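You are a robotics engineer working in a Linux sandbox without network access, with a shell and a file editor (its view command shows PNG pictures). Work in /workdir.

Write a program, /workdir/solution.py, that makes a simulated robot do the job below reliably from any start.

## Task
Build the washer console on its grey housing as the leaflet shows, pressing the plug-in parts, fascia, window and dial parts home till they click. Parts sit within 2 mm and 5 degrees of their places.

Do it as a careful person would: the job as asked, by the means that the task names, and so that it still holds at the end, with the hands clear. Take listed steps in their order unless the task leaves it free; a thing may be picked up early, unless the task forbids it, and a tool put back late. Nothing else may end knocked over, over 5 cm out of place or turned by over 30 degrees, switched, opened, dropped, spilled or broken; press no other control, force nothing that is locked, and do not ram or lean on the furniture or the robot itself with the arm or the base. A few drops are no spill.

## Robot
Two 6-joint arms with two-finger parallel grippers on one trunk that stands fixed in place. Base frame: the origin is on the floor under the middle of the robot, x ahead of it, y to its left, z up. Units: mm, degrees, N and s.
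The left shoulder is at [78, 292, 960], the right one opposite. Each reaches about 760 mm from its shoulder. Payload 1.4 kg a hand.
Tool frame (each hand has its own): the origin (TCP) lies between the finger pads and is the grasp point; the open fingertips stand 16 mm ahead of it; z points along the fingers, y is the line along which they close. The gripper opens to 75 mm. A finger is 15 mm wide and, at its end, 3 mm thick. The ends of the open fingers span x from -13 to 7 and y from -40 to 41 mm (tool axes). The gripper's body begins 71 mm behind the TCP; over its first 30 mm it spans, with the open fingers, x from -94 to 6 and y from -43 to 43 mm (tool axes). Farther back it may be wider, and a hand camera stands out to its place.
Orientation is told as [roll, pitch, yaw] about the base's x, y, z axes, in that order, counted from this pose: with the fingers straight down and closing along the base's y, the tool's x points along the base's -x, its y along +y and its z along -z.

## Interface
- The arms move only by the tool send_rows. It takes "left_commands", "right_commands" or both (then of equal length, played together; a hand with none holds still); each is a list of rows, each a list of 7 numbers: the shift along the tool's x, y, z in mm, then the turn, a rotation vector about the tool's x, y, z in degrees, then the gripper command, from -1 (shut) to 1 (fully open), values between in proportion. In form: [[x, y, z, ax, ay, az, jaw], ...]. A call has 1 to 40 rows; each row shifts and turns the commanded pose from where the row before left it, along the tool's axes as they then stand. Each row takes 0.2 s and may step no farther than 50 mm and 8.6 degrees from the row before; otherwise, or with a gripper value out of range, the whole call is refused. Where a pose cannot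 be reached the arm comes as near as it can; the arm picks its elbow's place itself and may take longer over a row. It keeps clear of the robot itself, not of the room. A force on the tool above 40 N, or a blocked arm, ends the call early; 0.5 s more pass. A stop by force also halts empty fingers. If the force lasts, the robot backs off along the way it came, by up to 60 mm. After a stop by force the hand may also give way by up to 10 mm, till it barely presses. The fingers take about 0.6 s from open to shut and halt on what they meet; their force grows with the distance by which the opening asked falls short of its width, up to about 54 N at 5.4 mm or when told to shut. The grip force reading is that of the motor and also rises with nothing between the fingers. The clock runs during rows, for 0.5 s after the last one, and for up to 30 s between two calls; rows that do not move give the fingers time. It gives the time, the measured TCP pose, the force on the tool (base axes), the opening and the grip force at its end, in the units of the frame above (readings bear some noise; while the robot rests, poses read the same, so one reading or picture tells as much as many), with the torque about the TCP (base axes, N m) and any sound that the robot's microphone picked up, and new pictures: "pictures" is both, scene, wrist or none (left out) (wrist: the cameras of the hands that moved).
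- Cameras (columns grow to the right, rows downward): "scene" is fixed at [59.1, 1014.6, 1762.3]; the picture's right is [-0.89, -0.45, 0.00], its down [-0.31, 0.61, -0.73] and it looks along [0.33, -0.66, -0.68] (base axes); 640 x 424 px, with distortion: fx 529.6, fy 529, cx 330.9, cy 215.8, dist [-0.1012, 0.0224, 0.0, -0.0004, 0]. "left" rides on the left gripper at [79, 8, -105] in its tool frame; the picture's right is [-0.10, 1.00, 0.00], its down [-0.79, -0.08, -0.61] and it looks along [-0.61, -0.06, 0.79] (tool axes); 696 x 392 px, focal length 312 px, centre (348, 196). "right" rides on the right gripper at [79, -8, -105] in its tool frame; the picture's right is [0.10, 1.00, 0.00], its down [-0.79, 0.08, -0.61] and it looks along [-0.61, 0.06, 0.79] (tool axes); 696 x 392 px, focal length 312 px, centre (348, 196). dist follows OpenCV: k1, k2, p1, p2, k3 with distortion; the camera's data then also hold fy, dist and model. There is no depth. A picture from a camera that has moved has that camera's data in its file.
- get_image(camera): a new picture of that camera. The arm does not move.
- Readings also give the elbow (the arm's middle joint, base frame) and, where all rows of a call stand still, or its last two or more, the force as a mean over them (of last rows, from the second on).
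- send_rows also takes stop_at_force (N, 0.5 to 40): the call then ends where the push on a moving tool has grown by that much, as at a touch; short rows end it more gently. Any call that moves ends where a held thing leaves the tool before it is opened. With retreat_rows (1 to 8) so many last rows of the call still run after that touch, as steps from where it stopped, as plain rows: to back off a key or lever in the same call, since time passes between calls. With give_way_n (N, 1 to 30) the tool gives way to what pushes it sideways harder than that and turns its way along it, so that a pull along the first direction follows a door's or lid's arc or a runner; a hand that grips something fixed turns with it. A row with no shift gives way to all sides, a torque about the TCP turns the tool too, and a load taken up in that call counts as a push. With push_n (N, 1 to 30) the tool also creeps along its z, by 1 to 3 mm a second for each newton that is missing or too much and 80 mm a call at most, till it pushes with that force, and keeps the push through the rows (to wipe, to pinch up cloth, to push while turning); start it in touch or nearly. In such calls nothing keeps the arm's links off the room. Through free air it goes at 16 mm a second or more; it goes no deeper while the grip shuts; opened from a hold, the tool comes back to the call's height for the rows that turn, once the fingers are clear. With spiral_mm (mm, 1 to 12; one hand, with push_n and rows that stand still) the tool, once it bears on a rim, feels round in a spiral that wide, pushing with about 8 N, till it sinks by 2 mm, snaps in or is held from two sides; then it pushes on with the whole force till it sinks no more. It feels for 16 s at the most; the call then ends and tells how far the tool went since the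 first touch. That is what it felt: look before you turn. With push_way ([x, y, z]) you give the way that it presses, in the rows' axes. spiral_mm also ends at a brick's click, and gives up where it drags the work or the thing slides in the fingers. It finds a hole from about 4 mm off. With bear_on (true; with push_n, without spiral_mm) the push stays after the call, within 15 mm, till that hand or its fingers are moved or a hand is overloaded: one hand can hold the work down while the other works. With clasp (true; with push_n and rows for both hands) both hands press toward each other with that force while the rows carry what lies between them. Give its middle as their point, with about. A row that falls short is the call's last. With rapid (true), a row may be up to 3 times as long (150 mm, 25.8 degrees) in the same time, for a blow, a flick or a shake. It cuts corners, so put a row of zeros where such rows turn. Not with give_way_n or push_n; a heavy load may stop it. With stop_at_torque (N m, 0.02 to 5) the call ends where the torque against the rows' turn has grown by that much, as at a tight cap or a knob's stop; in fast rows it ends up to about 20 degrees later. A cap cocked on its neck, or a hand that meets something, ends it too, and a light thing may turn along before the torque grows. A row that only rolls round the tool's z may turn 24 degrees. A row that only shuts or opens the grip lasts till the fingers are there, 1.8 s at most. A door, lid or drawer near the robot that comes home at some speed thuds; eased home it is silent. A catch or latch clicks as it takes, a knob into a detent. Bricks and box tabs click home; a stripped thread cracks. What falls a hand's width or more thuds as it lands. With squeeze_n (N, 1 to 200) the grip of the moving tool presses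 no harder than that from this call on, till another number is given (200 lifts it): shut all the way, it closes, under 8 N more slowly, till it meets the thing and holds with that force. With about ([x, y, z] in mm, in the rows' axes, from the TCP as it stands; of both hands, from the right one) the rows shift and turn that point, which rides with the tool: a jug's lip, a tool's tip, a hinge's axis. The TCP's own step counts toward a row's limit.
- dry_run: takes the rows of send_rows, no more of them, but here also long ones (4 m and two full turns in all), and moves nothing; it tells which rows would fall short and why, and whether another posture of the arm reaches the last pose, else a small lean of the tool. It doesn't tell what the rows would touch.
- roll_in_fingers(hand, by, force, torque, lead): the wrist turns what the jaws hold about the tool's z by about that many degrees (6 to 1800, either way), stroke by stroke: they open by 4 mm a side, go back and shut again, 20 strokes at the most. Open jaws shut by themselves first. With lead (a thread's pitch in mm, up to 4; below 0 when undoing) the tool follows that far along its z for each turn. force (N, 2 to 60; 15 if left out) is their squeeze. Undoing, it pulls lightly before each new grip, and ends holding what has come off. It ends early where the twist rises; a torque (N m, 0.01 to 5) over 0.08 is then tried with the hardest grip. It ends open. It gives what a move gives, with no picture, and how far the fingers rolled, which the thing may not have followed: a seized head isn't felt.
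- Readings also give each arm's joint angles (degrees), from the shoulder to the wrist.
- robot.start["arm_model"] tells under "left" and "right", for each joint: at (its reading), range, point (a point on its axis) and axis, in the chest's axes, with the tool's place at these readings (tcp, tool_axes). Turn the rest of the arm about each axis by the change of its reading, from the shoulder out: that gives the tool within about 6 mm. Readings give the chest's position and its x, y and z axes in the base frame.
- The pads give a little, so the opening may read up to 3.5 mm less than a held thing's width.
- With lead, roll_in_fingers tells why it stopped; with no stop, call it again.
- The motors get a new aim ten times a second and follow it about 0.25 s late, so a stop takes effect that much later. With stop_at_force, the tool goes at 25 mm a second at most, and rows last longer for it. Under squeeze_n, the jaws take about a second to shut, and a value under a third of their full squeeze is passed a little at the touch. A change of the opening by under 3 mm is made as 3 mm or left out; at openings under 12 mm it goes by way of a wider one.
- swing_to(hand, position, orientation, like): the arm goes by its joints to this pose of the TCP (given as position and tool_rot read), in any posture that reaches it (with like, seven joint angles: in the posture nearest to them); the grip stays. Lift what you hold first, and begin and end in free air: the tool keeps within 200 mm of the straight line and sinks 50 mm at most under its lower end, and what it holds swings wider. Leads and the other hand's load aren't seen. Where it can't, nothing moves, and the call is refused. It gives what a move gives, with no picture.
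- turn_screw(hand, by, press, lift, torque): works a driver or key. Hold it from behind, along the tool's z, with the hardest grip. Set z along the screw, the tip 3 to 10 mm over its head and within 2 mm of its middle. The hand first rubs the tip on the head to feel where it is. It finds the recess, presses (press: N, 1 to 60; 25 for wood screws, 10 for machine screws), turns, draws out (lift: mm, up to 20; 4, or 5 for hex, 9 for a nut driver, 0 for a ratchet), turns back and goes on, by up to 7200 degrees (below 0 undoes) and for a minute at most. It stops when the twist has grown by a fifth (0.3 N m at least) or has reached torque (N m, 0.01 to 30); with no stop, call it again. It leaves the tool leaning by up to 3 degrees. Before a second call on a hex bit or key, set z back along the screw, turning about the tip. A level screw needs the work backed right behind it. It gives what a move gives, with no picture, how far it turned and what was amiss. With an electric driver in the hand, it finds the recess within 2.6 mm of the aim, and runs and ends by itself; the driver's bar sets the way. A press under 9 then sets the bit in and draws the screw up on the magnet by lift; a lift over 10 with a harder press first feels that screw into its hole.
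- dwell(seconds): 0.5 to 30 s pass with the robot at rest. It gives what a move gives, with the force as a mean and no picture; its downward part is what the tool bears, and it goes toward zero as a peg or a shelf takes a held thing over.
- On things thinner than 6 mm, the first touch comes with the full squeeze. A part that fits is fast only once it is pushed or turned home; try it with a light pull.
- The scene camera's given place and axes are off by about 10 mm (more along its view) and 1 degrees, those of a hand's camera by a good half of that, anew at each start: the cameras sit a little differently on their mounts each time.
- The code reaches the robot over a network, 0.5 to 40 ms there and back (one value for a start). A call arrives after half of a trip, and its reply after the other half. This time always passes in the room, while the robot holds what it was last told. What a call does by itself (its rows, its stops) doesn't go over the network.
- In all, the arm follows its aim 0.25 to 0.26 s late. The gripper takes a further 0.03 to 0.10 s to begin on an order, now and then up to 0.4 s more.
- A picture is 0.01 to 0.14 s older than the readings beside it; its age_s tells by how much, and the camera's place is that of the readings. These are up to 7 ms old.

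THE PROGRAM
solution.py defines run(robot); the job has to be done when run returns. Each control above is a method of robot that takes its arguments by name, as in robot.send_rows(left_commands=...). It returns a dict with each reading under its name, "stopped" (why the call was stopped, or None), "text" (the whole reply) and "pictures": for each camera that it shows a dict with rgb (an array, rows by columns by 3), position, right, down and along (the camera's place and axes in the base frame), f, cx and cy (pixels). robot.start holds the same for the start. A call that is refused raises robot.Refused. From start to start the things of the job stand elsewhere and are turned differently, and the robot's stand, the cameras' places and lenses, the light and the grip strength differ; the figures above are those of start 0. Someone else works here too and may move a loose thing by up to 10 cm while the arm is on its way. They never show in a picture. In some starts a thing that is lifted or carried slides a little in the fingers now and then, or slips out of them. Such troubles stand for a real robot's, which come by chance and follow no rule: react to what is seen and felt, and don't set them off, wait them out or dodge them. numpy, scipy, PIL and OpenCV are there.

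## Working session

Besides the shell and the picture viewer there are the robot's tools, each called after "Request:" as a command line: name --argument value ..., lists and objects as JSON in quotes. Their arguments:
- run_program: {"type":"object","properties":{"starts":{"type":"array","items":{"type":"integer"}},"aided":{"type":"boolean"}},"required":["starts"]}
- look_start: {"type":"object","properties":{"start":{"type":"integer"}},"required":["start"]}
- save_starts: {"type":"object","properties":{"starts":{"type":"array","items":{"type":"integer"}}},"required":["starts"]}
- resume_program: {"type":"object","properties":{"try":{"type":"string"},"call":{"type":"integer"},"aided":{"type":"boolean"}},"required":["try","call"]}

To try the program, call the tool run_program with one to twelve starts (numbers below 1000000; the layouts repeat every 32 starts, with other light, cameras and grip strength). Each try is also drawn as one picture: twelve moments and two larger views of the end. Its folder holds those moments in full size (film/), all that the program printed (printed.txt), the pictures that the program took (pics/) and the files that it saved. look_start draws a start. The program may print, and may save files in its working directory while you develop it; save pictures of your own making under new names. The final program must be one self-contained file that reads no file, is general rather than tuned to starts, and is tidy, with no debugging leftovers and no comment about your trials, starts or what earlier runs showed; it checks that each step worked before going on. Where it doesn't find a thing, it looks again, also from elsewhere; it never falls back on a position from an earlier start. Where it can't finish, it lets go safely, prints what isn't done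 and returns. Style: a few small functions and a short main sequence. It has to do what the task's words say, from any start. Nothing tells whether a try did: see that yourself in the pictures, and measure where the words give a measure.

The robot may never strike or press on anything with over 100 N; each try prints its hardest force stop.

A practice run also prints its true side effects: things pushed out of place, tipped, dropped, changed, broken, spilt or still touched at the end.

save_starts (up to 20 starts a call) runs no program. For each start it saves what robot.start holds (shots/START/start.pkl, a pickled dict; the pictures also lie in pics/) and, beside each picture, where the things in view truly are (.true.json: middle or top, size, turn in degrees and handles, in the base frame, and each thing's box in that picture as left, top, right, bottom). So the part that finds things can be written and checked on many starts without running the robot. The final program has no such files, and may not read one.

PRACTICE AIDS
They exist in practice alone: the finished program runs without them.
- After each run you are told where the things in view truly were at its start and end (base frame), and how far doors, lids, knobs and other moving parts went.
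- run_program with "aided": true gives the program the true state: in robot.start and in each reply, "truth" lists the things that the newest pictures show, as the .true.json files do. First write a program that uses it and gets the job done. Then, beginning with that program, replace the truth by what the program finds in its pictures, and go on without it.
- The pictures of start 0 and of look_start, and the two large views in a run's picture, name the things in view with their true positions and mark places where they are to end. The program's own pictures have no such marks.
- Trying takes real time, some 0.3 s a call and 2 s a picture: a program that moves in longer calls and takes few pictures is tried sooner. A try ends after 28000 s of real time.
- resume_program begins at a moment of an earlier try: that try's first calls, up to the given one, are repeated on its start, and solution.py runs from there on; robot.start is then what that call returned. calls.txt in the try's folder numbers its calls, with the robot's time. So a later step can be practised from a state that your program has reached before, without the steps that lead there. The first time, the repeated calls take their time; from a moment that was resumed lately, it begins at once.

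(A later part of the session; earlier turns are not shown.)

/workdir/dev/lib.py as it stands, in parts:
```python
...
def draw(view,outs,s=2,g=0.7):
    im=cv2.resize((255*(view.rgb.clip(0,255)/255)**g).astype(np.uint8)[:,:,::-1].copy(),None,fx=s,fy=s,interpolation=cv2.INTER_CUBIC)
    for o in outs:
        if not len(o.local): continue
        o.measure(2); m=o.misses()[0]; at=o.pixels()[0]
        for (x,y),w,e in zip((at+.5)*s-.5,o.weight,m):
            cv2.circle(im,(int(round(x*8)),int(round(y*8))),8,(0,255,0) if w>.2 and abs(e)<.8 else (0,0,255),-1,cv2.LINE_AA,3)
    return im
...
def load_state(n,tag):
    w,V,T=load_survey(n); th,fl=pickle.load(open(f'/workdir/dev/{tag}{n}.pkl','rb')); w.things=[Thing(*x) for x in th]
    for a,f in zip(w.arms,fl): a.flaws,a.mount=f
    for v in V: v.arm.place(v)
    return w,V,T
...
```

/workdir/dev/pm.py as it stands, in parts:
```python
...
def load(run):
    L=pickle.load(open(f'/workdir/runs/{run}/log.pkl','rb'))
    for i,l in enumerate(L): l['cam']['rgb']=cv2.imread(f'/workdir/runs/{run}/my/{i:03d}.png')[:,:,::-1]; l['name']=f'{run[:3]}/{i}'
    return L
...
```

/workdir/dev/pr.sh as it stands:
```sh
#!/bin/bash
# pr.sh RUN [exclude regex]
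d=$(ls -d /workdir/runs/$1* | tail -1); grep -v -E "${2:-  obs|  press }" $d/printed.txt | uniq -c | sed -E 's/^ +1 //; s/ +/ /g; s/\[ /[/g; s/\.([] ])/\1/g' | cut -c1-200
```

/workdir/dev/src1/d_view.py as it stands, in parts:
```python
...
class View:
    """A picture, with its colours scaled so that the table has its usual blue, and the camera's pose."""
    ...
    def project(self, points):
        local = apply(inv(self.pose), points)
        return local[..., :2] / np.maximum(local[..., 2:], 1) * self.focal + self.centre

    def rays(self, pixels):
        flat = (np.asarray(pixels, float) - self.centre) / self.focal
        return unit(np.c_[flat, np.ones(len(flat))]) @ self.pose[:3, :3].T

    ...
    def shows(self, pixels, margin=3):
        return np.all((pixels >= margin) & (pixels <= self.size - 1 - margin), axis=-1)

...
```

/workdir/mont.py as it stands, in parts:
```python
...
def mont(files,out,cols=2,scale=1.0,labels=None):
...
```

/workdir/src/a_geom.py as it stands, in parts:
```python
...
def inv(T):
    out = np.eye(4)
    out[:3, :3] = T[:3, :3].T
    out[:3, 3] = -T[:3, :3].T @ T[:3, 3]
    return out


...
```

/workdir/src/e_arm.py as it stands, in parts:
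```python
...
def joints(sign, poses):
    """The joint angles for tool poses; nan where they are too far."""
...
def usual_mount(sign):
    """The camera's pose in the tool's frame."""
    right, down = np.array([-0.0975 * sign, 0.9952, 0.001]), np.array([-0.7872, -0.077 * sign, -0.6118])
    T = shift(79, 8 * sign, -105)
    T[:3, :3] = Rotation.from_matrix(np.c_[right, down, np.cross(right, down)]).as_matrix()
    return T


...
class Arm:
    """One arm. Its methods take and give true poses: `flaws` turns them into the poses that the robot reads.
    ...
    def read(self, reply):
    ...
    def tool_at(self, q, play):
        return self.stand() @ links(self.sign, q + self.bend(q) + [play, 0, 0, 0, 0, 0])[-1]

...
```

View /workdir/v/a.png

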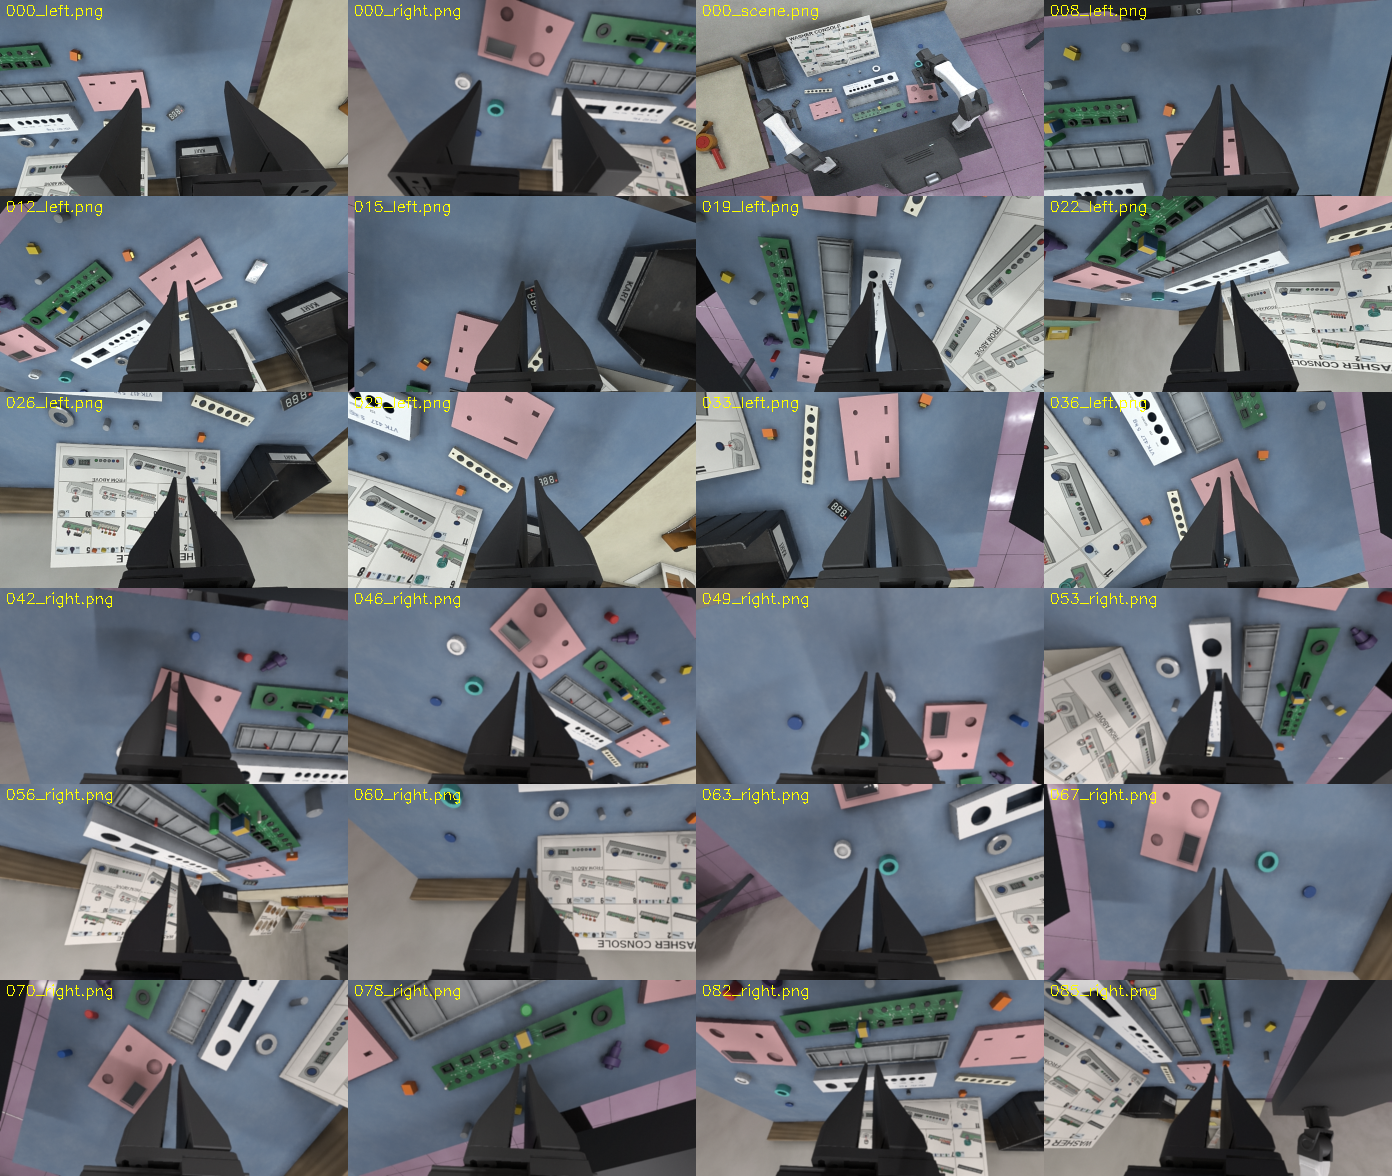

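```bash
cd /workdir; python3 - <<'E'
import cv2,numpy as np
a=cv2.imread('runs/035_start33/pics/019_left.png')[60:392,430:696]
b=cv2.imread('runs/035_start33/pics/029_left.png')[170:392,0:266]
a=cv2.resize(cv2.rotate(a,cv2.ROTATE_180),None,fx=2.2,fy=2.2,interpolation=cv2.INTER_CUBIC)
b=cv2.resize(cv2.rotate(b,cv2.ROTATE_180),None,fx=3,fy=3,interpolation=cv2.INTER_CUBIC)
h=min(len(a),len(b)); cv2.imwrite('v/a.png',np.hstack([a[:h],b[:h]]))
E
```

```text
(no output)
```

View /workdir/v/a.png

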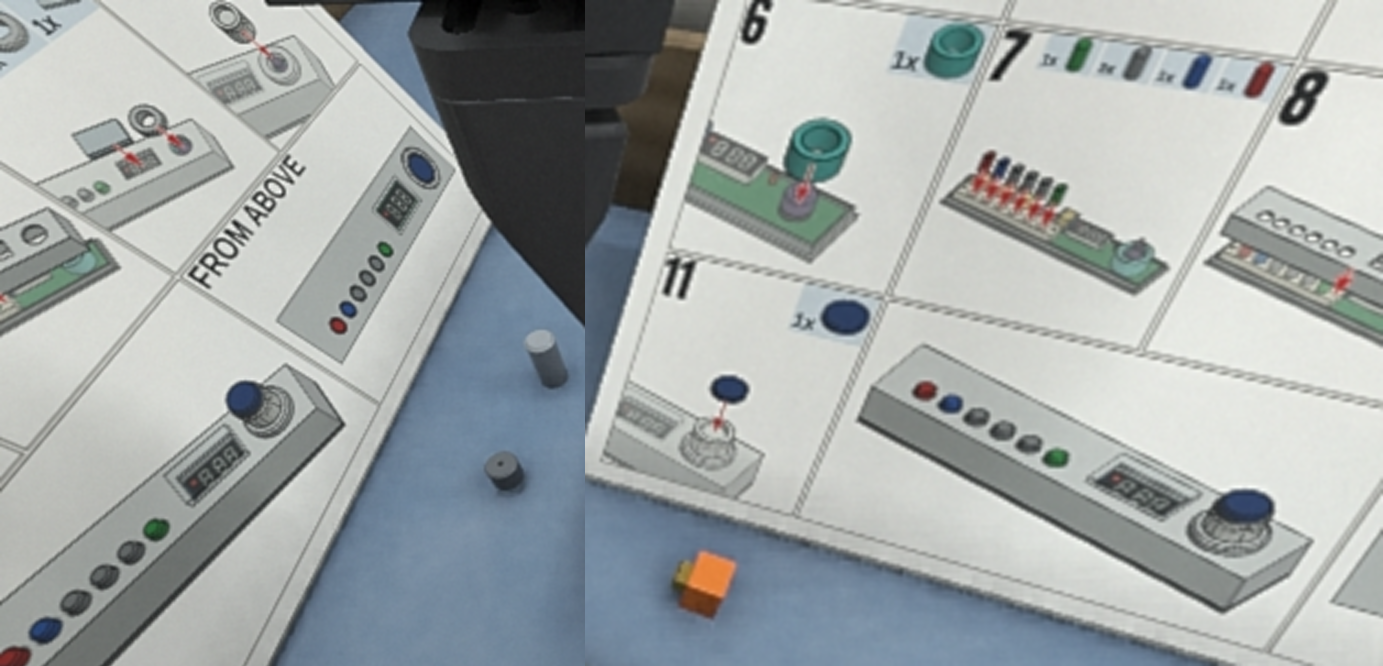

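```bash
cd /workdir; dev/pr.sh 035_start33 | awk '$1>=400 && $1<=480 || $1>=860 && $1<=890 || $1>=934 && $1<=980 || $1>=1260 && $1<=1345' | cut -c1-170; dev/pr.sh 035_start38 | grep -E "TROUBLE|CHECK|MOVE|SURVEY|SWEEP|#" | cut -c1-150
```

```text
 402 found capacitor [208 58 745] yaw 55 tilt 90 moved 1.1 1 best 0.41
 402 MOVE capacitor left w 18 via [560 152] tilt 90 leans 5 5
 406 there edges 0.56 share 0.84 moved [-0.2 0.1 0 ]
 413 TROUBLE the capacitor has moved
 416 recovered
 426 found capacitor [208 58 745] yaw -124 tilt 90 moved 0.3 1 best 0.30
 426 MOVE capacitor right w 18 via [320 -362] tilt 90 leans 5 5
 432 there edges 0.48 share 0.87 moved [-0 0.1 0 ]
 438 TROUBLE the capacitor has moved
 441 recovered
 453 found capacitor [208 58 745] yaw -124 tilt 90 moved 0.1 1 best 0.42
 453 MOVE capacitor right w 18 via [243 230] tilt 90 leans 25 25
 459 there edges 0.52 share 0.85 moved [0.2 0.4 0 ]
 461 TROUBLE a pose is out of reach [216 50 798] [215 53 798] [241 512 919] route (row 4: the arm would meet the robot's body; short by 30.0 mm and 0.0 degre
 464 recovered
 476 found capacitor [208 58 745] yaw 55 tilt 90 moved 0.5 0 best 0.54
 476 MOVE capacitor left w 18 via [243 214] tilt 90 leans 10 10
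 480 there edges 0.59 share 0.83 moved [-0.1 0.1 0 ]
 865 found blue key [220 -269 754] yaw -10 tilt 1 moved 0.6 0 best 0.37
 865 MOVE blue key right w 14 final leans 6 5
 869 there edges 0.33 share 0.82 moved [-0.5 -0.5 -0 ]
 875 TROUBLE the blue key has moved
 878 recovered
 887 found blue key [220 -269 754] yaw -0 tilt 0 moved 0.8 1 best 0.32
 887 MOVE blue key right w 14 final leans 10 10
 936 found grey key [207 159 754] yaw 13 tilt 1 moved 1.5 0 best 0.30
 936 MOVE grey key left w 14 final leans 11 10
 940 there edges 0.25 share 0.74 moved [-0 0.1 0 ]
 946 TROUBLE the grey key has moved
 949 recovered
 959 found grey key [207 159 754] yaw -92 tilt 1 moved 0.7 0 best 0.32
 959 MOVE grey key left w 14 final leans 11 10
 964 there edges 0.32 share 0.75 moved [0.2 -0.1 0 ]
 970 there edges 0.24 share 0.65 moved [-0.5 0.3 -0 ]
 974 taken w 12.70 in hand [-0 0 -0.3 0.1 -1.8 -0.2]
 976 TROUBLE no clear way for the right arm [241 -514 919] [251 124 807] [409 55 818] route route route none
 978 watcher [120 -208.9 127.4]
 980 guess 0.50 [-0.1 0.2 0.3 0.6 0.1 -0 ]
 980 load [0.6 0.1 -0.8 -0.1 -0.4 0 ] sup 0.50 base 0.54 w 12.70
1264 found bezel [583 -74 744] yaw 70 tilt 3 moved 0.2 0 best 0.44
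1264 MOVE bezel right w 45 final leans 17 20
1268 there edges 0.54 share 0.88 moved [0.1 -1.3 -0 ]
1274 there edges 0.56 share 0.90 moved [0.3 -0 -0 ]
1280 taken w 44.80 in hand [-0.8 0.3 2.5 -0.2 3.2 -0.2]
1284 watcher [62.7 233.7 121.3]
1286 guess 0.42 [0.1 -0.1 0.5 0.9 -0.5 -0 ]
1286 load [1.8 -0.6 -2 -0 -1.4 -0.5] sup 0.41 base 0.69 w 44.80
1290 lined [0 1.9 0.5 2.4 -0.6 -0.1]
1293 misfit fit_in [0.7 6.2] [0 -0.7 5.9 -0.8 -0.7 -0.4]
1302 PRESS False
1305 watcher [120.1 210.7 123.1]
1307 guess 0.43 [0 -0 0 0.1 0.1 0 ]
1307 load [-0.1 -0 -0.1 -0.2 -0.6 -0.1] sup 0.43 base 0.68 w 44.80
1311 lined [-0.9 -0.6 1.3 -0.2 -0.1 -0.1]
1314 misfit fit_in [1.1 6.7] [-0.8 -0.7 6.2 2 0.3 -0.5]
1317 guess 0.46 [0 -0 -0 -0.3 -0.1 0 ]
1317 load [-0.5 0 0.1 0.1 2.2 0.1] sup 0.46 base 0.66 w 44.80
1317 TROUBLE the bezel has slid too far in the fingers
1320 put aside bezel
1325 guess 0.43 [-0.6 0.9 -2.7 -2.9 0.5 -0.1]
1325 load [-1.6 0 0.8 1.1 3.4 0.5] sup 0.38 base 0.00 w 44.80
1333 recovered
1343 found bezel [489 -228 745] yaw -148 tilt 3 moved 0.9 0 best 0.35
1343 MOVE bezel right w 45 final leans 3 0
 119 SWEEP 18
 119 SURVEY unknown ['rotor'] fascia [538 -197 756] yaw -94 tilt 0 housing [441 -101 748] yaw -92 tilt 0 board [337 -108 763] yaw -90 tilt 0
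 119 CHECKPOINT survey cpu 105 real 201 mem 646
 130 MOVE board right w 22 final leans 5 5
 176 CHECKPOINT DONE board cpu 126 real 266 mem 646
 196 MOVE key frame left w 22 final leans 30 30
 244 CHECKPOINT DONE key frame cpu 153 real 347 mem 646
 253 MOVE relay left w 19 via [380 290] tilt 90 leans 1 0
 289 MOVE relay left w 19 final leans 35 55
 332 # snap 
 336 CHECKPOINT DONE relay cpu 177 real 448 mem 646
 345 MOVE relay left w 21 via [386 449] tilt 90 leans 40 40
 379 MOVE relay left w 19 via [380 290] tilt 90 leans 0 0
 415 MOVE relay left w 19 final leans 35 55
 447 # snap 
 451 CHECKPOINT DONE relay cpu 203 real 565 mem 646
 462 MOVE capacitor left w 18 via [380 290] tilt 90 leans 10 10
 499 MOVE capacitor left w 18 final leans 35 55
 534 # snap 
 538 CHECKPOINT DONE capacitor cpu 226 real 664 mem 646
 547 MOVE buzzer right w 14 final leans 15 15
 583 # snap 
 587 CHECKPOINT DONE buzzer cpu 236 real 717 mem 646
 598 MOVE display left w 50 via [221 -199] tilt 22 leans 8 7
 634 MOVE display right w 50 via [233 -288] tilt 22 leans 2 2
 668 MOVE display right w 24 final leans 22 0
 701 # snap 
 705 CHECKPOINT DONE display cpu 281 real 838 mem 646
 762 SWEEP 18
```

```bash
cd /workdir; cat dev/crop.py; python3 - <<'E'
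import cv2,numpy as np
fs=['035_start33/my/0413.jpg','035_start33/my/0438.jpg','035_start33/my/0875.jpg','035_start33/my/0946.jpg']
ims=[cv2.imread('runs/'+f)[100:600,400:1000] for f in fs]
cv2.imwrite('v/a.png',np.vstack([np.hstack(ims[:2]),np.hstack(ims[2:])]))
ims=[cv2.imread(f'runs/035_start38/my/{n:04d}.jpg') for n in (711,720)]
cv2.imwrite('v/b.png',cv2.resize(np.vstack(ims),None,fx=.7,fy=.7,interpolation=cv2.INTER_AREA))
E
```

```text
import sys,glob,cv2; sys.path.insert(0,'/workdir'); from mont import mont
run=sorted(glob.glob(f'/workdir/runs/{sys.argv[1]}*'))[0]; cols=int(sys.argv[2]); W=int(sys.argv[3]); S=float(sys.argv[4]); ims=[];labs=[]
for n in sys.argv[5:]:
    f=f'{run}/my/{int(n):04d}.jpg'; im=cv2.imread(f); h=min(W*3//4,784); y0=max(0,min(784-h,320-h//2)); ims.append(im[y0:y0+h,max(0,696-W//2):696+W//2]); labs.append(n)
mont(ims,'/workdir/v/a.png',cols,S,labs)
```

View /workdir/v/a.png

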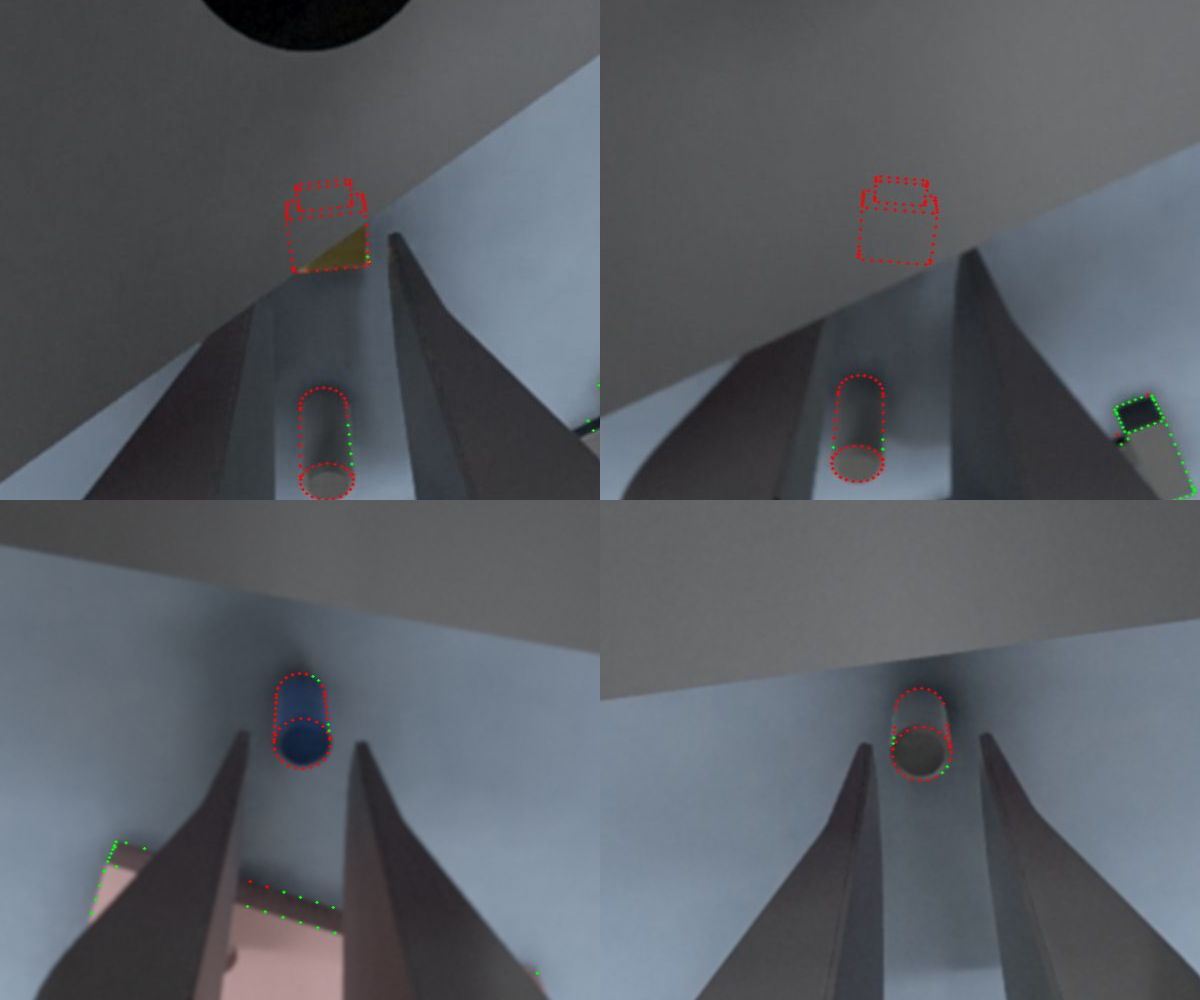

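View /workdir/v/b.png

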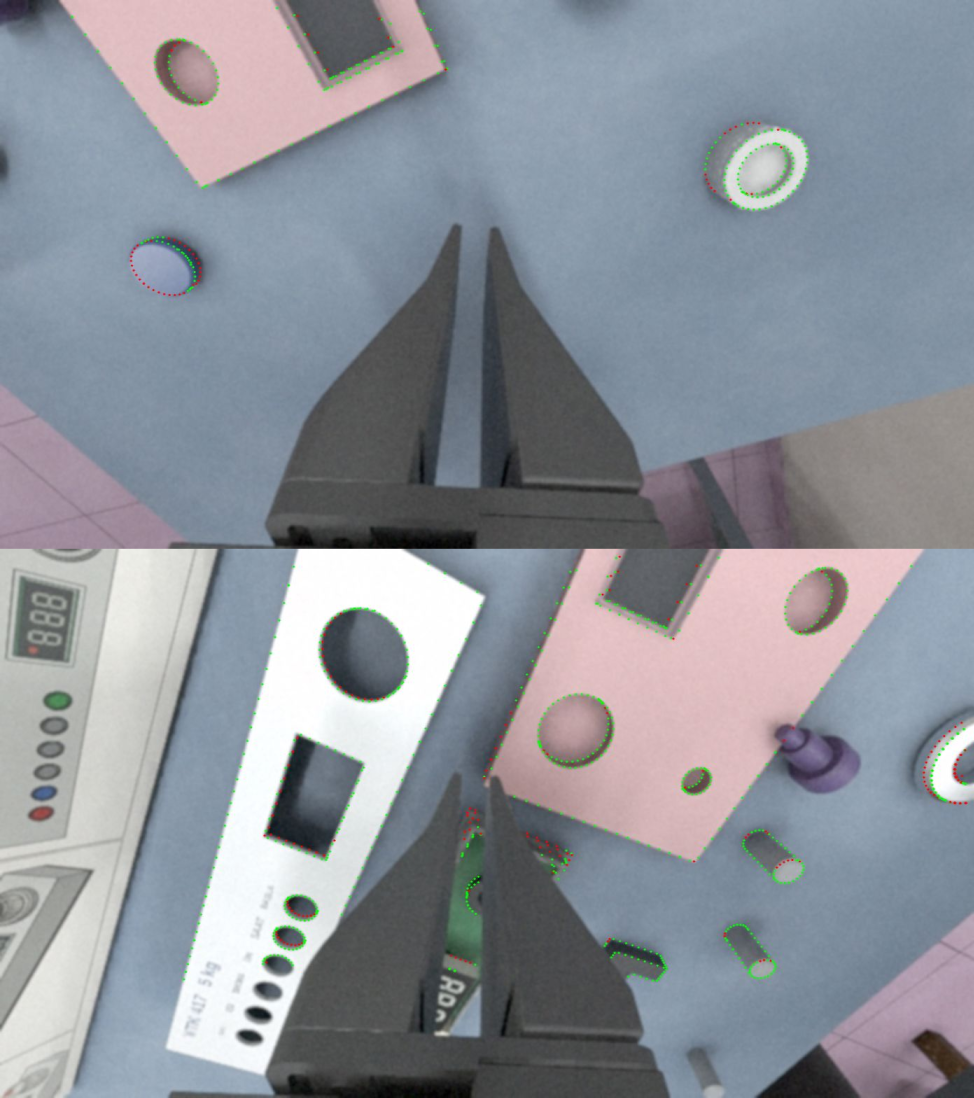

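```bash
cd /workdir; cat dev/lib.py; cat runs/035_start33/pics/413_left.json; sed -n 410,415p runs/035_start33/calls.txt | cut -c1-200; cat lst.py | head -30
```

```text
import glob,pickle,sys,os,time
for f in sorted(glob.glob('/workdir/src/[a-z]_*.py')): exec(compile(open(f).read(),f,'exec'))
sys.path.insert(0,'/workdir'); from mont import mont
np.set_printoptions(precision=2,suppress=True,linewidth=170)
def things1():
    N=['board','housing','fascia','key frame','red key','blue key','grey key','grey key','grey key','green key','light ring','buzzer','relay','relay','capacitor','display','rotor','knob','bezel','cap','window','plug tray','dial tray']
    T=[Thing(n,p) for n,p in zip(N,pickle.load(open('/workdir/dev/ob1.pkl','rb'))+pickle.load(open('/workdir/dev/ob2.pkl','rb')))]
    T[15].pose=shift(502,404,740)@turn(2,-46)@KINDS['display'].rests[0]
    T[16].pose=raised(T[16].pose,740-T[16].corners()[:,2].min())
    return T+[Thing('leaflet',shift(690,30,740)@turn(2,-90)),Thing('bin',shift(740,470,740)@turn(2,-90))]
def draw(view,outs,s=2,g=0.7):
    im=cv2.resize((255*(view.rgb.clip(0,255)/255)**g).astype(np.uint8)[:,:,::-1].copy(),None,fx=s,fy=s,interpolation=cv2.INTER_CUBIC)
    for o in outs:
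        if not len(o.local): continue
        o.measure(2); m=o.misses()[0]; at=o.pixels()[0]
        for (x,y),w,e in zip((at+.5)*s-.5,o.weight,m):
            cv2.circle(im,(int(round(x*8)),int(round(y*8))),8,(0,255,0) if w>.2 and abs(e)<.8 else (0,0,255),-1,cv2.LINE_AA,3)
    return im
class Fake:
    def __init__(s,n): s.start=pickle.load(open(f'/workdir/shots/{n}/start.pkl','rb'))
NAMES={'console housing':'housing','circuit board':'board','console fascia':'fascia','film capacitor':'capacitor','time display':'display','selector rotor':'rotor','display window':'window','dial bezel':'bezel','programme grip':'knob','centre cap':'cap','trim holder':'dial tray','parts holder':'plug tray'}
def truths(st,L):
    out={}
    for l in [st]+L:
        for t in l.get('truth') or []: out[t['name'],tuple(t['centre'])]=dict(t,kind=NAMES.get(t['name'],t['name'].replace(' push','')))
    return list(out.values())
LOGS={int(f.split('start')[1].split('/')[0]):f for f in sorted(glob.glob('/workdir/runs/03[12]*/log.pkl'))}
def load_survey(n):
    st,L=pickle.load(open(LOGS[n],'rb')); w=World(type('R',(),dict(start=st))); V=[]; first={}
    for l in [dict(side=a.side,pic=st['pictures'][a.side],q=a.q,play=0,width=a.width) for a in w.arms]+L:
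        v=View(l['pic']); v.arm=w.arms[l['side']=='right']; v.q,v.play,v.width=l['q'],l['play'],l['width']; v.arm.place(v); V.append(v)
    return w,V,truths(st,L)
def ortho(V,z=745,s=1.,box=(150,-620,900,620)):
    x0,y0,x1,y1=box; P=np.stack(np.meshgrid(np.arange(y1,y0,-1/s),np.arange(x1,x0,-1/s))[::-1]+(0,) if 0 else [*np.meshgrid(np.arange(y1,y0,-1/s),np.arange(x1,x0,-1/s))[::-1]],-1); P=np.dstack([P,np.full(P.shape[:2],z)])
    acc=np.zeros(P.shape); W=np.zeros(P.shape[:2])+1e-9
    for v in V:
        px=np.stack(np.meshgrid(np.arange(0,696,4),np.arange(0,392,4)),-1); hid=cast(v.carried(),v.pose[:3,3],v.rays(px.reshape(-1,2)))[2].reshape(px.shape[:2])>=0
        hid=cv2.dilate(hid.astype(np.float32),np.ones((7,7))); p=v.project(P); d=P-v.pose[:3,3]
        w=v.shows(p)*(d@v.pose[:3,2]>30)*(1-sample(hid,p/4))*(np.abs(d[...,2])/length(d)**2*300)**4; acc+=w[...,None]*sample(v.rgb,p); W+=w
    return np.ascontiguousarray((acc/W[...,None]).clip(0,255).astype(np.uint8)[:,:,::-1])
VERBOSE=0
def check(w,T):
    out=[];E=[]
    for t in T:
        c=[x for x in w.things if x.name==t['kind']]
        if not c: out.append(f"MISSING {t['kind']}"); continue
        x=min(c,key=lambda x:length(x.middle()-t['centre'])); e=x.middle()-t['centre']; E.append(e)
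    E=np.array(E); med=np.median(E,0)
    for t in T:
        c=[x for x in w.things if x.name==t['kind']]
        if not c: continue
        x=min(c,key=lambda x:length(x.middle()-t['centre'])); e=x.middle()-t['centre']; tilt=angle(x.pose[:3,2],UP)
        dy=wrap(heading(x.pose[:3,0])-t['yaw']); dy=0 if x.kind.turns>2 else wrap(dy*x.kind.turns)/x.kind.turns
        if length(e-med)>3.5 or abs(tilt-t['tilt'])>6 or (abs(dy)>5 and abs(x.pose[2,0])<.5): out.append(f"{t['kind']} {e} tilt {tilt:.0f}/{t['tilt']} yaw {dy:.0f}")
    print('  median',med,'sd',np.median(np.abs(E-med),0)*1.48,*out,sep=' | ')
def load_state(n,tag):
    w,V,T=load_survey(n); th,fl=pickle.load(open(f'/workdir/dev/{tag}{n}.pkl','rb')); w.things=[Thing(*x) for x in th]
    for a,f in zip(w.arms,fl): a.flaws,a.mount=f
    for v in V: v.arm.place(v)
    return w,V,T
def save_state(w,n,tag): pickle.dump(([(x.name,x.pose) for x in w.things],[(a.flaws,a.mount) for a in w.arms]),open(f'/workdir/dev/{tag}{n}.pkl','wb'))
def errs(w,T):
    return ' '.join(f"{t['kind']} {(x.middle()-t['centre']).round(1)} {wrap(2*(heading(x.pose[:3,0])-t['yaw']))/2:.1f}" for t in T for x in w.named(t['kind']) if x.kind.radius>60)
def against(w,n):
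    G=[Thing(*x) for x in pickle.load(open(f'/workdir/dev/gt{n}.pkl','rb'))[0]]; out=[]
    for g in G:
        c=w.named(g.name)
        if not c: out.append('MISSING '+g.name); continue
        x=min(c,key=lambda x:length(x.middle()-g.middle())); e=x.middle()-g.middle(); a=angle(x.pose[:3,2],g.pose[:3,2]); b=angle(x.pose[:3,0],g.pose[:3,0]); b=0 if g.kind.turns>2 else min(b,180-b) if g.kind.turns==2 else b
        if length(e)>3+30*g.kind.rough or a>8 or b>8: out.append(f'{g.name} {e} {a:.0f} {b:.0f}')
    print('  ',*out,'| low:',[(x.name,round(float(x.score),2)) for x in w.things if x.score<.38],sep=' ; ')
410 726.2 s dry_run
411 730.9 s send_rows
412 733.1 s send_rows
413 733.1 s get_image
414 734.9 s send_rows
415 736.2 s send_rows
import json,sys,glob
def things(s):
    out={}
    for c in ['scene','left','right']:
        for t in json.load(open(f'shots/{s}/pics/000_{c}.true.json'))['things']:
            out[(t['name'],tuple(t['centre']))]=t
    return list(out.values())
if __name__=='__main__':
  for s in sys.argv[1:]:
    print('==',s)
    for t in things(s):
        print(' ',t['name'],t['centre'],t['size'],t['yaw'],t['tilt'],t['foot_top_z'],{k:v for k,v in t.items() if k not in('name','centre','size','yaw','tilt','foot_top_z','box')} or '')cat: runs/035_start33/pics/413_left.json: No such file or directory
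```

```bash
cd /workdir; df -h . | tail -1; ls runs/035_start33/pics | tail -4; export OMP_NUM_THREADS=1; cat > /tmp/a.py <<'E'
exec(open('/workdir/dev/lib.py').read())
w,V,T=load_state(3,'th'); ims=[]
for i,v in enumerate(V):
    P=np.array([(160,y,812) for y in range(-430,431,10)]); px=v.project(P); ok=v.shows(px)&((P-v.pose[:3,3])@v.pose[:3,2]>30)
    if ok.sum()>5:
        im=draw(v,[],1)
        for p in px[ok]: cv2.circle(im,tuple(int(a) for a in p),2,(0,0,255),-1)
        ims.append(im); print(i,v.pose[:3,3])
mont(ims[:6],'/workdir/v/a.png',2,1,[str(i) for i in range(6)])
E
python3 /tmp/a.py
```

```text
/dev/vda        252G  2.9G   79G   4% /
993_left.json
993_left.png
997_left.json
997_left.png
5 [ 475.07  221.49 1009.89]
9 [ 411.35  261.5  1066.14]
10 [ 379.65  149.39 1067.8 ]
11 [ 210.99 -312.24 1025.9 ]
14 [ 462.5  -231.17 1014.61]
```

View /workdir/v/a.png

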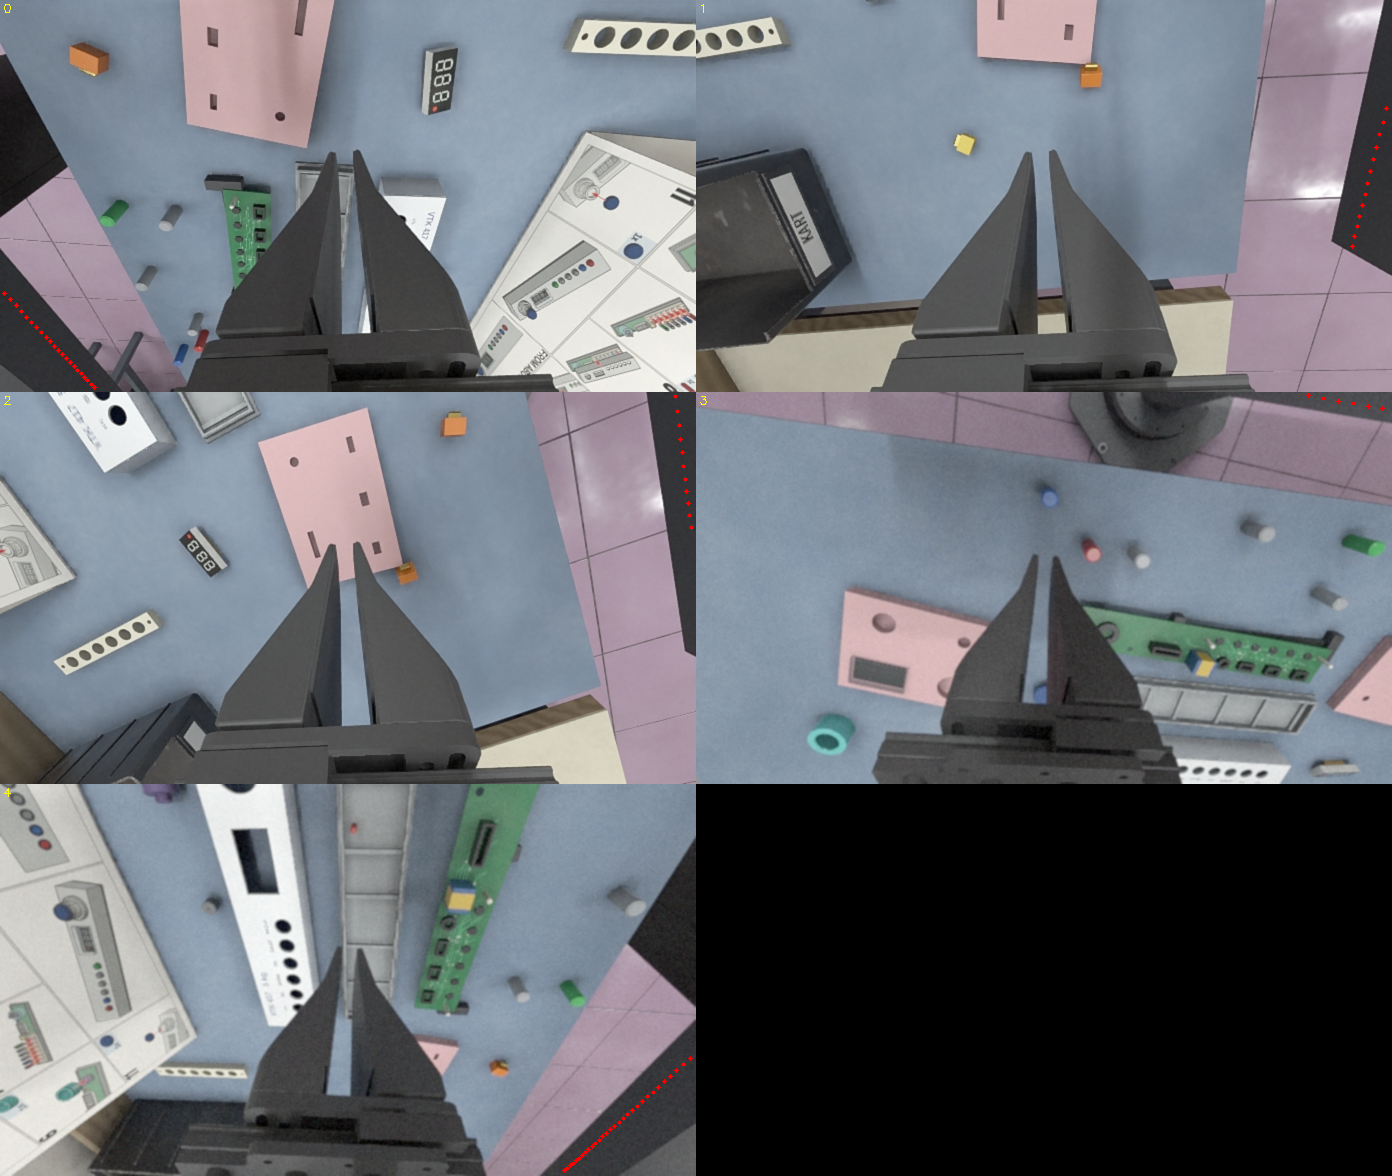

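```bash
cd /workdir; ls runs/035_start33/pics | grep -E "^(41[23]|43[78]|87[45]|94[56])"; export OMP_NUM_THREADS=1; cat > /tmp/a.py <<'E'
exec(open('/workdir/dev/lib.py').read()); import json
w,V,T=load_state(3,'th'); L=[]
for i,px in ((9,(1333-696,240)),(9,(1383-696,2)),(10,(1347-696,2)),(10,(1385-696,258)),(5,(2,250)),(14,(690,1025-784)),(14,(540,1165-784))):
    v=V[i]; r=v.rays([px])[0]; e=v.pose[:3,3]; print(i,e,'x at z=780,800,812,820',[round(e[0]+r[0]*(z-e[2])/r[2],1) for z in (780,800,812,820)],'y',e[1]+r[1]*(800-e[2])/r[2])
st=pickle.load(open('/workdir/runs/035_start33/cp_392.pkl','rb'))
for n,side,pxs in ((412,'left',[(200,288),(500,77)]),(437,'right',[(225,250),(500,121)]),(874,'right',[(200,72),(500,126)]),(945,'left',[(200,149),(500,109)])):
    f=glob.glob(f'/workdir/runs/035_start33/pics/{n}_{side}.json')
    if not f: print('none',n); continue
    d=json.load(open(f[0])); d['rgb']=cv2.imread(f[0][:-4]+'png')[:,:,::-1]
    a=Arm.__new__(Arm); a.__dict__.update(st['arms'][side=='right']); v=View(d)
    told=v.pose@inv(usual_mount(a.sign)); q=joints(a.sign,told); v.pose=a.tool_at(q,0)@a.mount; e=v.pose[:3,3]
    for r in v.rays(pxs): print(n,e,[round(e[0]+r[0]*(z-e[2])/r[2],1) for z in (780,800,812,820)])
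E
python3 /tmp/a.py | sed 's/np.float64//g'
```

```text
412_left.json
412_left.png
413_right.json
413_right.png
438_left.json
438_left.png
875_right.json
875_right.png
9 [ 411.35  261.5  1066.14] x at z=780,800,812,820 [(148.4), (166.8), (177.8), (185.2)] y 428.9408742236236
9 [ 411.35  261.5  1066.14] x at z=780,800,812,820 [(150.8), (169.0), (179.9), (187.2)] y 234.96298477188597
10 [ 379.65  149.39 1067.8 ] x at z=780,800,812,820 [(149.2), (165.2), (174.8), (181.2)] y 192.99008880143384
10 [ 379.65  149.39 1067.8 ] x at z=780,800,812,820 [(147.4), (163.6), (173.2), (179.7)] y 428.83370891372294
5 [ 475.07  221.49 1009.89] x at z=780,800,812,820 [(147.1), (175.6), (192.7), (204.1)] y -10.365555260095277
14 [ 462.5  -231.17 1014.61] x at z=780,800,812,820 [(146.0), (173.0), (189.1), (199.9)] y -3.737754218644028
14 [ 462.5  -231.17 1014.61] x at z=780,800,812,820 [(161.4), (187.0), (202.4), (212.7)] y 336.1282943938535
412 [292.45  87.94 775.26] [(308.7), (377.5), (418.7), (446.2)]
412 [292.45  87.94 775.26] [(277.4), (214.1), (176.0), (150.7)]
none 437
none 874
none 945
```

```bash
cd /workdir; export OMP_NUM_THREADS=1; cat > /tmp/a.py <<'E'
exec(open('/workdir/dev/lib.py').read()); import json
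st=pickle.load(open('/workdir/runs/035_start33/cp_392.pkl','rb'))
F=glob.glob('/workdir/runs/035_start33/pics/*_[lr]*.png'); sm=lambda f:(lambda a:(a-a.mean())/a.std())(cv2.resize(cv2.imread(f,0),(58,32),interpolation=cv2.INTER_AREA).astype(float))
S=np.array([sm(f) for f in F])
for n,side,pxs in ((413,'left',[(200,288),(500,77)]),(438,'right',[(225,250),(500,121)]),(875,'right',[(200,72),(500,126)]),(946,'left',[(200,149),(500,109)])):
    c=(S*sm(f'/workdir/runs/035_start33/my/{n:04d}.jpg')).mean((1,2)); f=F[c.argmax()]; print(f,c.max())
    d=json.load(open(f[:-3]+'json')); d['rgb']=cv2.imread(f)[:,:,::-1]
    a=Arm.__new__(Arm); a.__dict__.update(st['arms'][side=='right']); v=View(d)
    told=v.pose@inv(usual_mount(a.sign)); q=joints(a.sign,told); v.pose=a.tool_at(q,0)@a.mount; e=v.pose[:3,3]
    for r in v.rays(pxs): print(n,e,[round(e[0]+r[0]*(z-e[2])/r[2],1) for z in (780,800,812,820,830,840)])
E
python3 /tmp/a.py | sed 's/np.float64//g'
```

```text
/workdir/runs/035_start33/pics/457_left.png 0.992563265695812
413 [155.44  94.44 878.59] [(197.3), (188.8), (183.7), (180.3), (176.1), (171.8)]
413 [155.44  94.44 878.59] [(198.7), (190.0), (184.7), (181.2), (176.8), (172.4)]
/workdir/runs/035_start33/pics/484_right.png 0.9966507502518501
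438 [150.03  85.39 884.79] [(206.7), (195.9), (189.4), (185.1), (179.7), (174.3)]
438 [150.03  85.39 884.79] [(206.2), (195.5), (189.1), (184.8), (179.4), (174.0)]
/workdir/runs/035_start33/pics/934_right.png 0.9974235178172133
875 [ 155.14 -282.69  901.17] [(185.5), (180.5), (177.5), (175.5), (173.0), (170.5)]
875 [ 155.14 -282.69  901.17] [(185.2), (180.3), (177.3), (175.3), (172.8), (170.3)]
/workdir/runs/035_start33/pics/1007_left.png 0.9976285291566699
946 [153.54 164.22 902.96] [(182.8), (178.1), (175.2), (173.3), (170.9), (168.5)]
946 [153.54 164.22 902.96] [(183.2), (178.4), (175.5), (173.6), (171.1), (168.7)]
```

```bash
cd /workdir; dev/pr.sh 035_start33 "  obs" | awk '$1>=1290 && $1<=1303 || $1>=1358 && $1<=1382|| $1>=1190 && $1<=1203 || $1>=1240 && $1<=1252|| $1>=1420 && $1<=1430' | cut -c1-170;  python3 dev/crop.py 035_start33 2 700 0.9 1292 1293 1374 1375
```

```text
1193 lined [-0.5 2.3 2.4 -0.1 0.2 -0.3]
1196 misfit fit_in [1 2.5] [0.4 0.3 2 0.2 0.2 -0.2]
1198 press 8 [0.2 -0.4 2 ] [-1.4 -0.1 1.2]
1199 press 14 [-0.1 -0.8 0.6] [-0.2 -0.7 7.2]
1200 press 19 [-0.3 -1.2 -0.5] [-0.2 0.1 15.6]
1201 press 24 [-0.9 -1.3 -1.2] [-1.4 -1.3 18.1]
1202 # snap 
1203 PRESS True
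1243 lined [-0.1 0 -0.8 0.2 0.7 0.1]
1246 misfit fit_in [0.7 2.7] [0.5 0.2 2.4 0.2 -0.5 -0.4]
1248 press 8 [0.1 -0.4 2.4] [-1.6 -0.9 1.4]
1249 press 14 [0.1 0.3 1.1] [1.1 0.7 8.8]
1250 press 19 [-0.1 0.6 0.3] [-0.1 -1 13.9]
1251 # snap 
1252 PRESS True
1290 lined [0 1.9 0.5 2.4 -0.6 -0.1]
1293 misfit fit_in [0.7 6.2] [0 -0.7 5.9 -0.8 -0.7 -0.4]
1295 press 8 [-0.1 0.5 5.7] [0.2 -0.3 1.5]
1296 press 14 [0.3 -0.6 3.9] [1 -0.8 11.6]
1297 press 19 [-0.4 -1 3 ] [0.4 -1.3 16.4]
1298 press 24 [0 -1.4 2.3] [0.5 0.4 20.8]
1299 press 28 [0.3 -2.5 1.5] [-1.9 0 25.2]
1300 press 31 [1.3 -2.8 1.1] [-1.7 -0.3 29.7]
1302 PRESS False
1358 taken w 42.80 in hand [2 -0.5 -0.2 1.2 -2.6 0 ]
1363 watcher [-0.5 301.5 122.6]
1365 guess 0.37 [-0.1 0.1 -0 0.1 0.2 -0 ]
1365 load [-1.8 0.3 0.5 -1.3 0.4 -0 ] sup 0.37 base 0.65 w 42.80
1372 lined [-0.2 0.5 -0.7 0.6 0 0.1]
1375 misfit fit_in [1.3 5.2] [0.3 -1.2 4.9 -1.1 -0.1 -0.3]
1377 press 8 [0.6 -0.6 4.9] [0 1.1 1.9]
1378 press 14 [0.1 -0.3 3.5] [-0.5 0.8 9 ]
1379 press 19 [-0.5 -0.5 2.1] [-1.9 -1.3 14.3]
1380 # snap 
1381 PRESS True
1423 lined [-0.6 0.7 -0.1 -0.3 0.2 -0.1]
1426 misfit fit_in [1.3 8.6] [0.4 -1.2 8.3 -1 -0.3 -0.1]
1428 press 8 [0.5 -0.7 8.3] [-1.4 -1 2.7]
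1429 # snap 
1430 PRESS True
```

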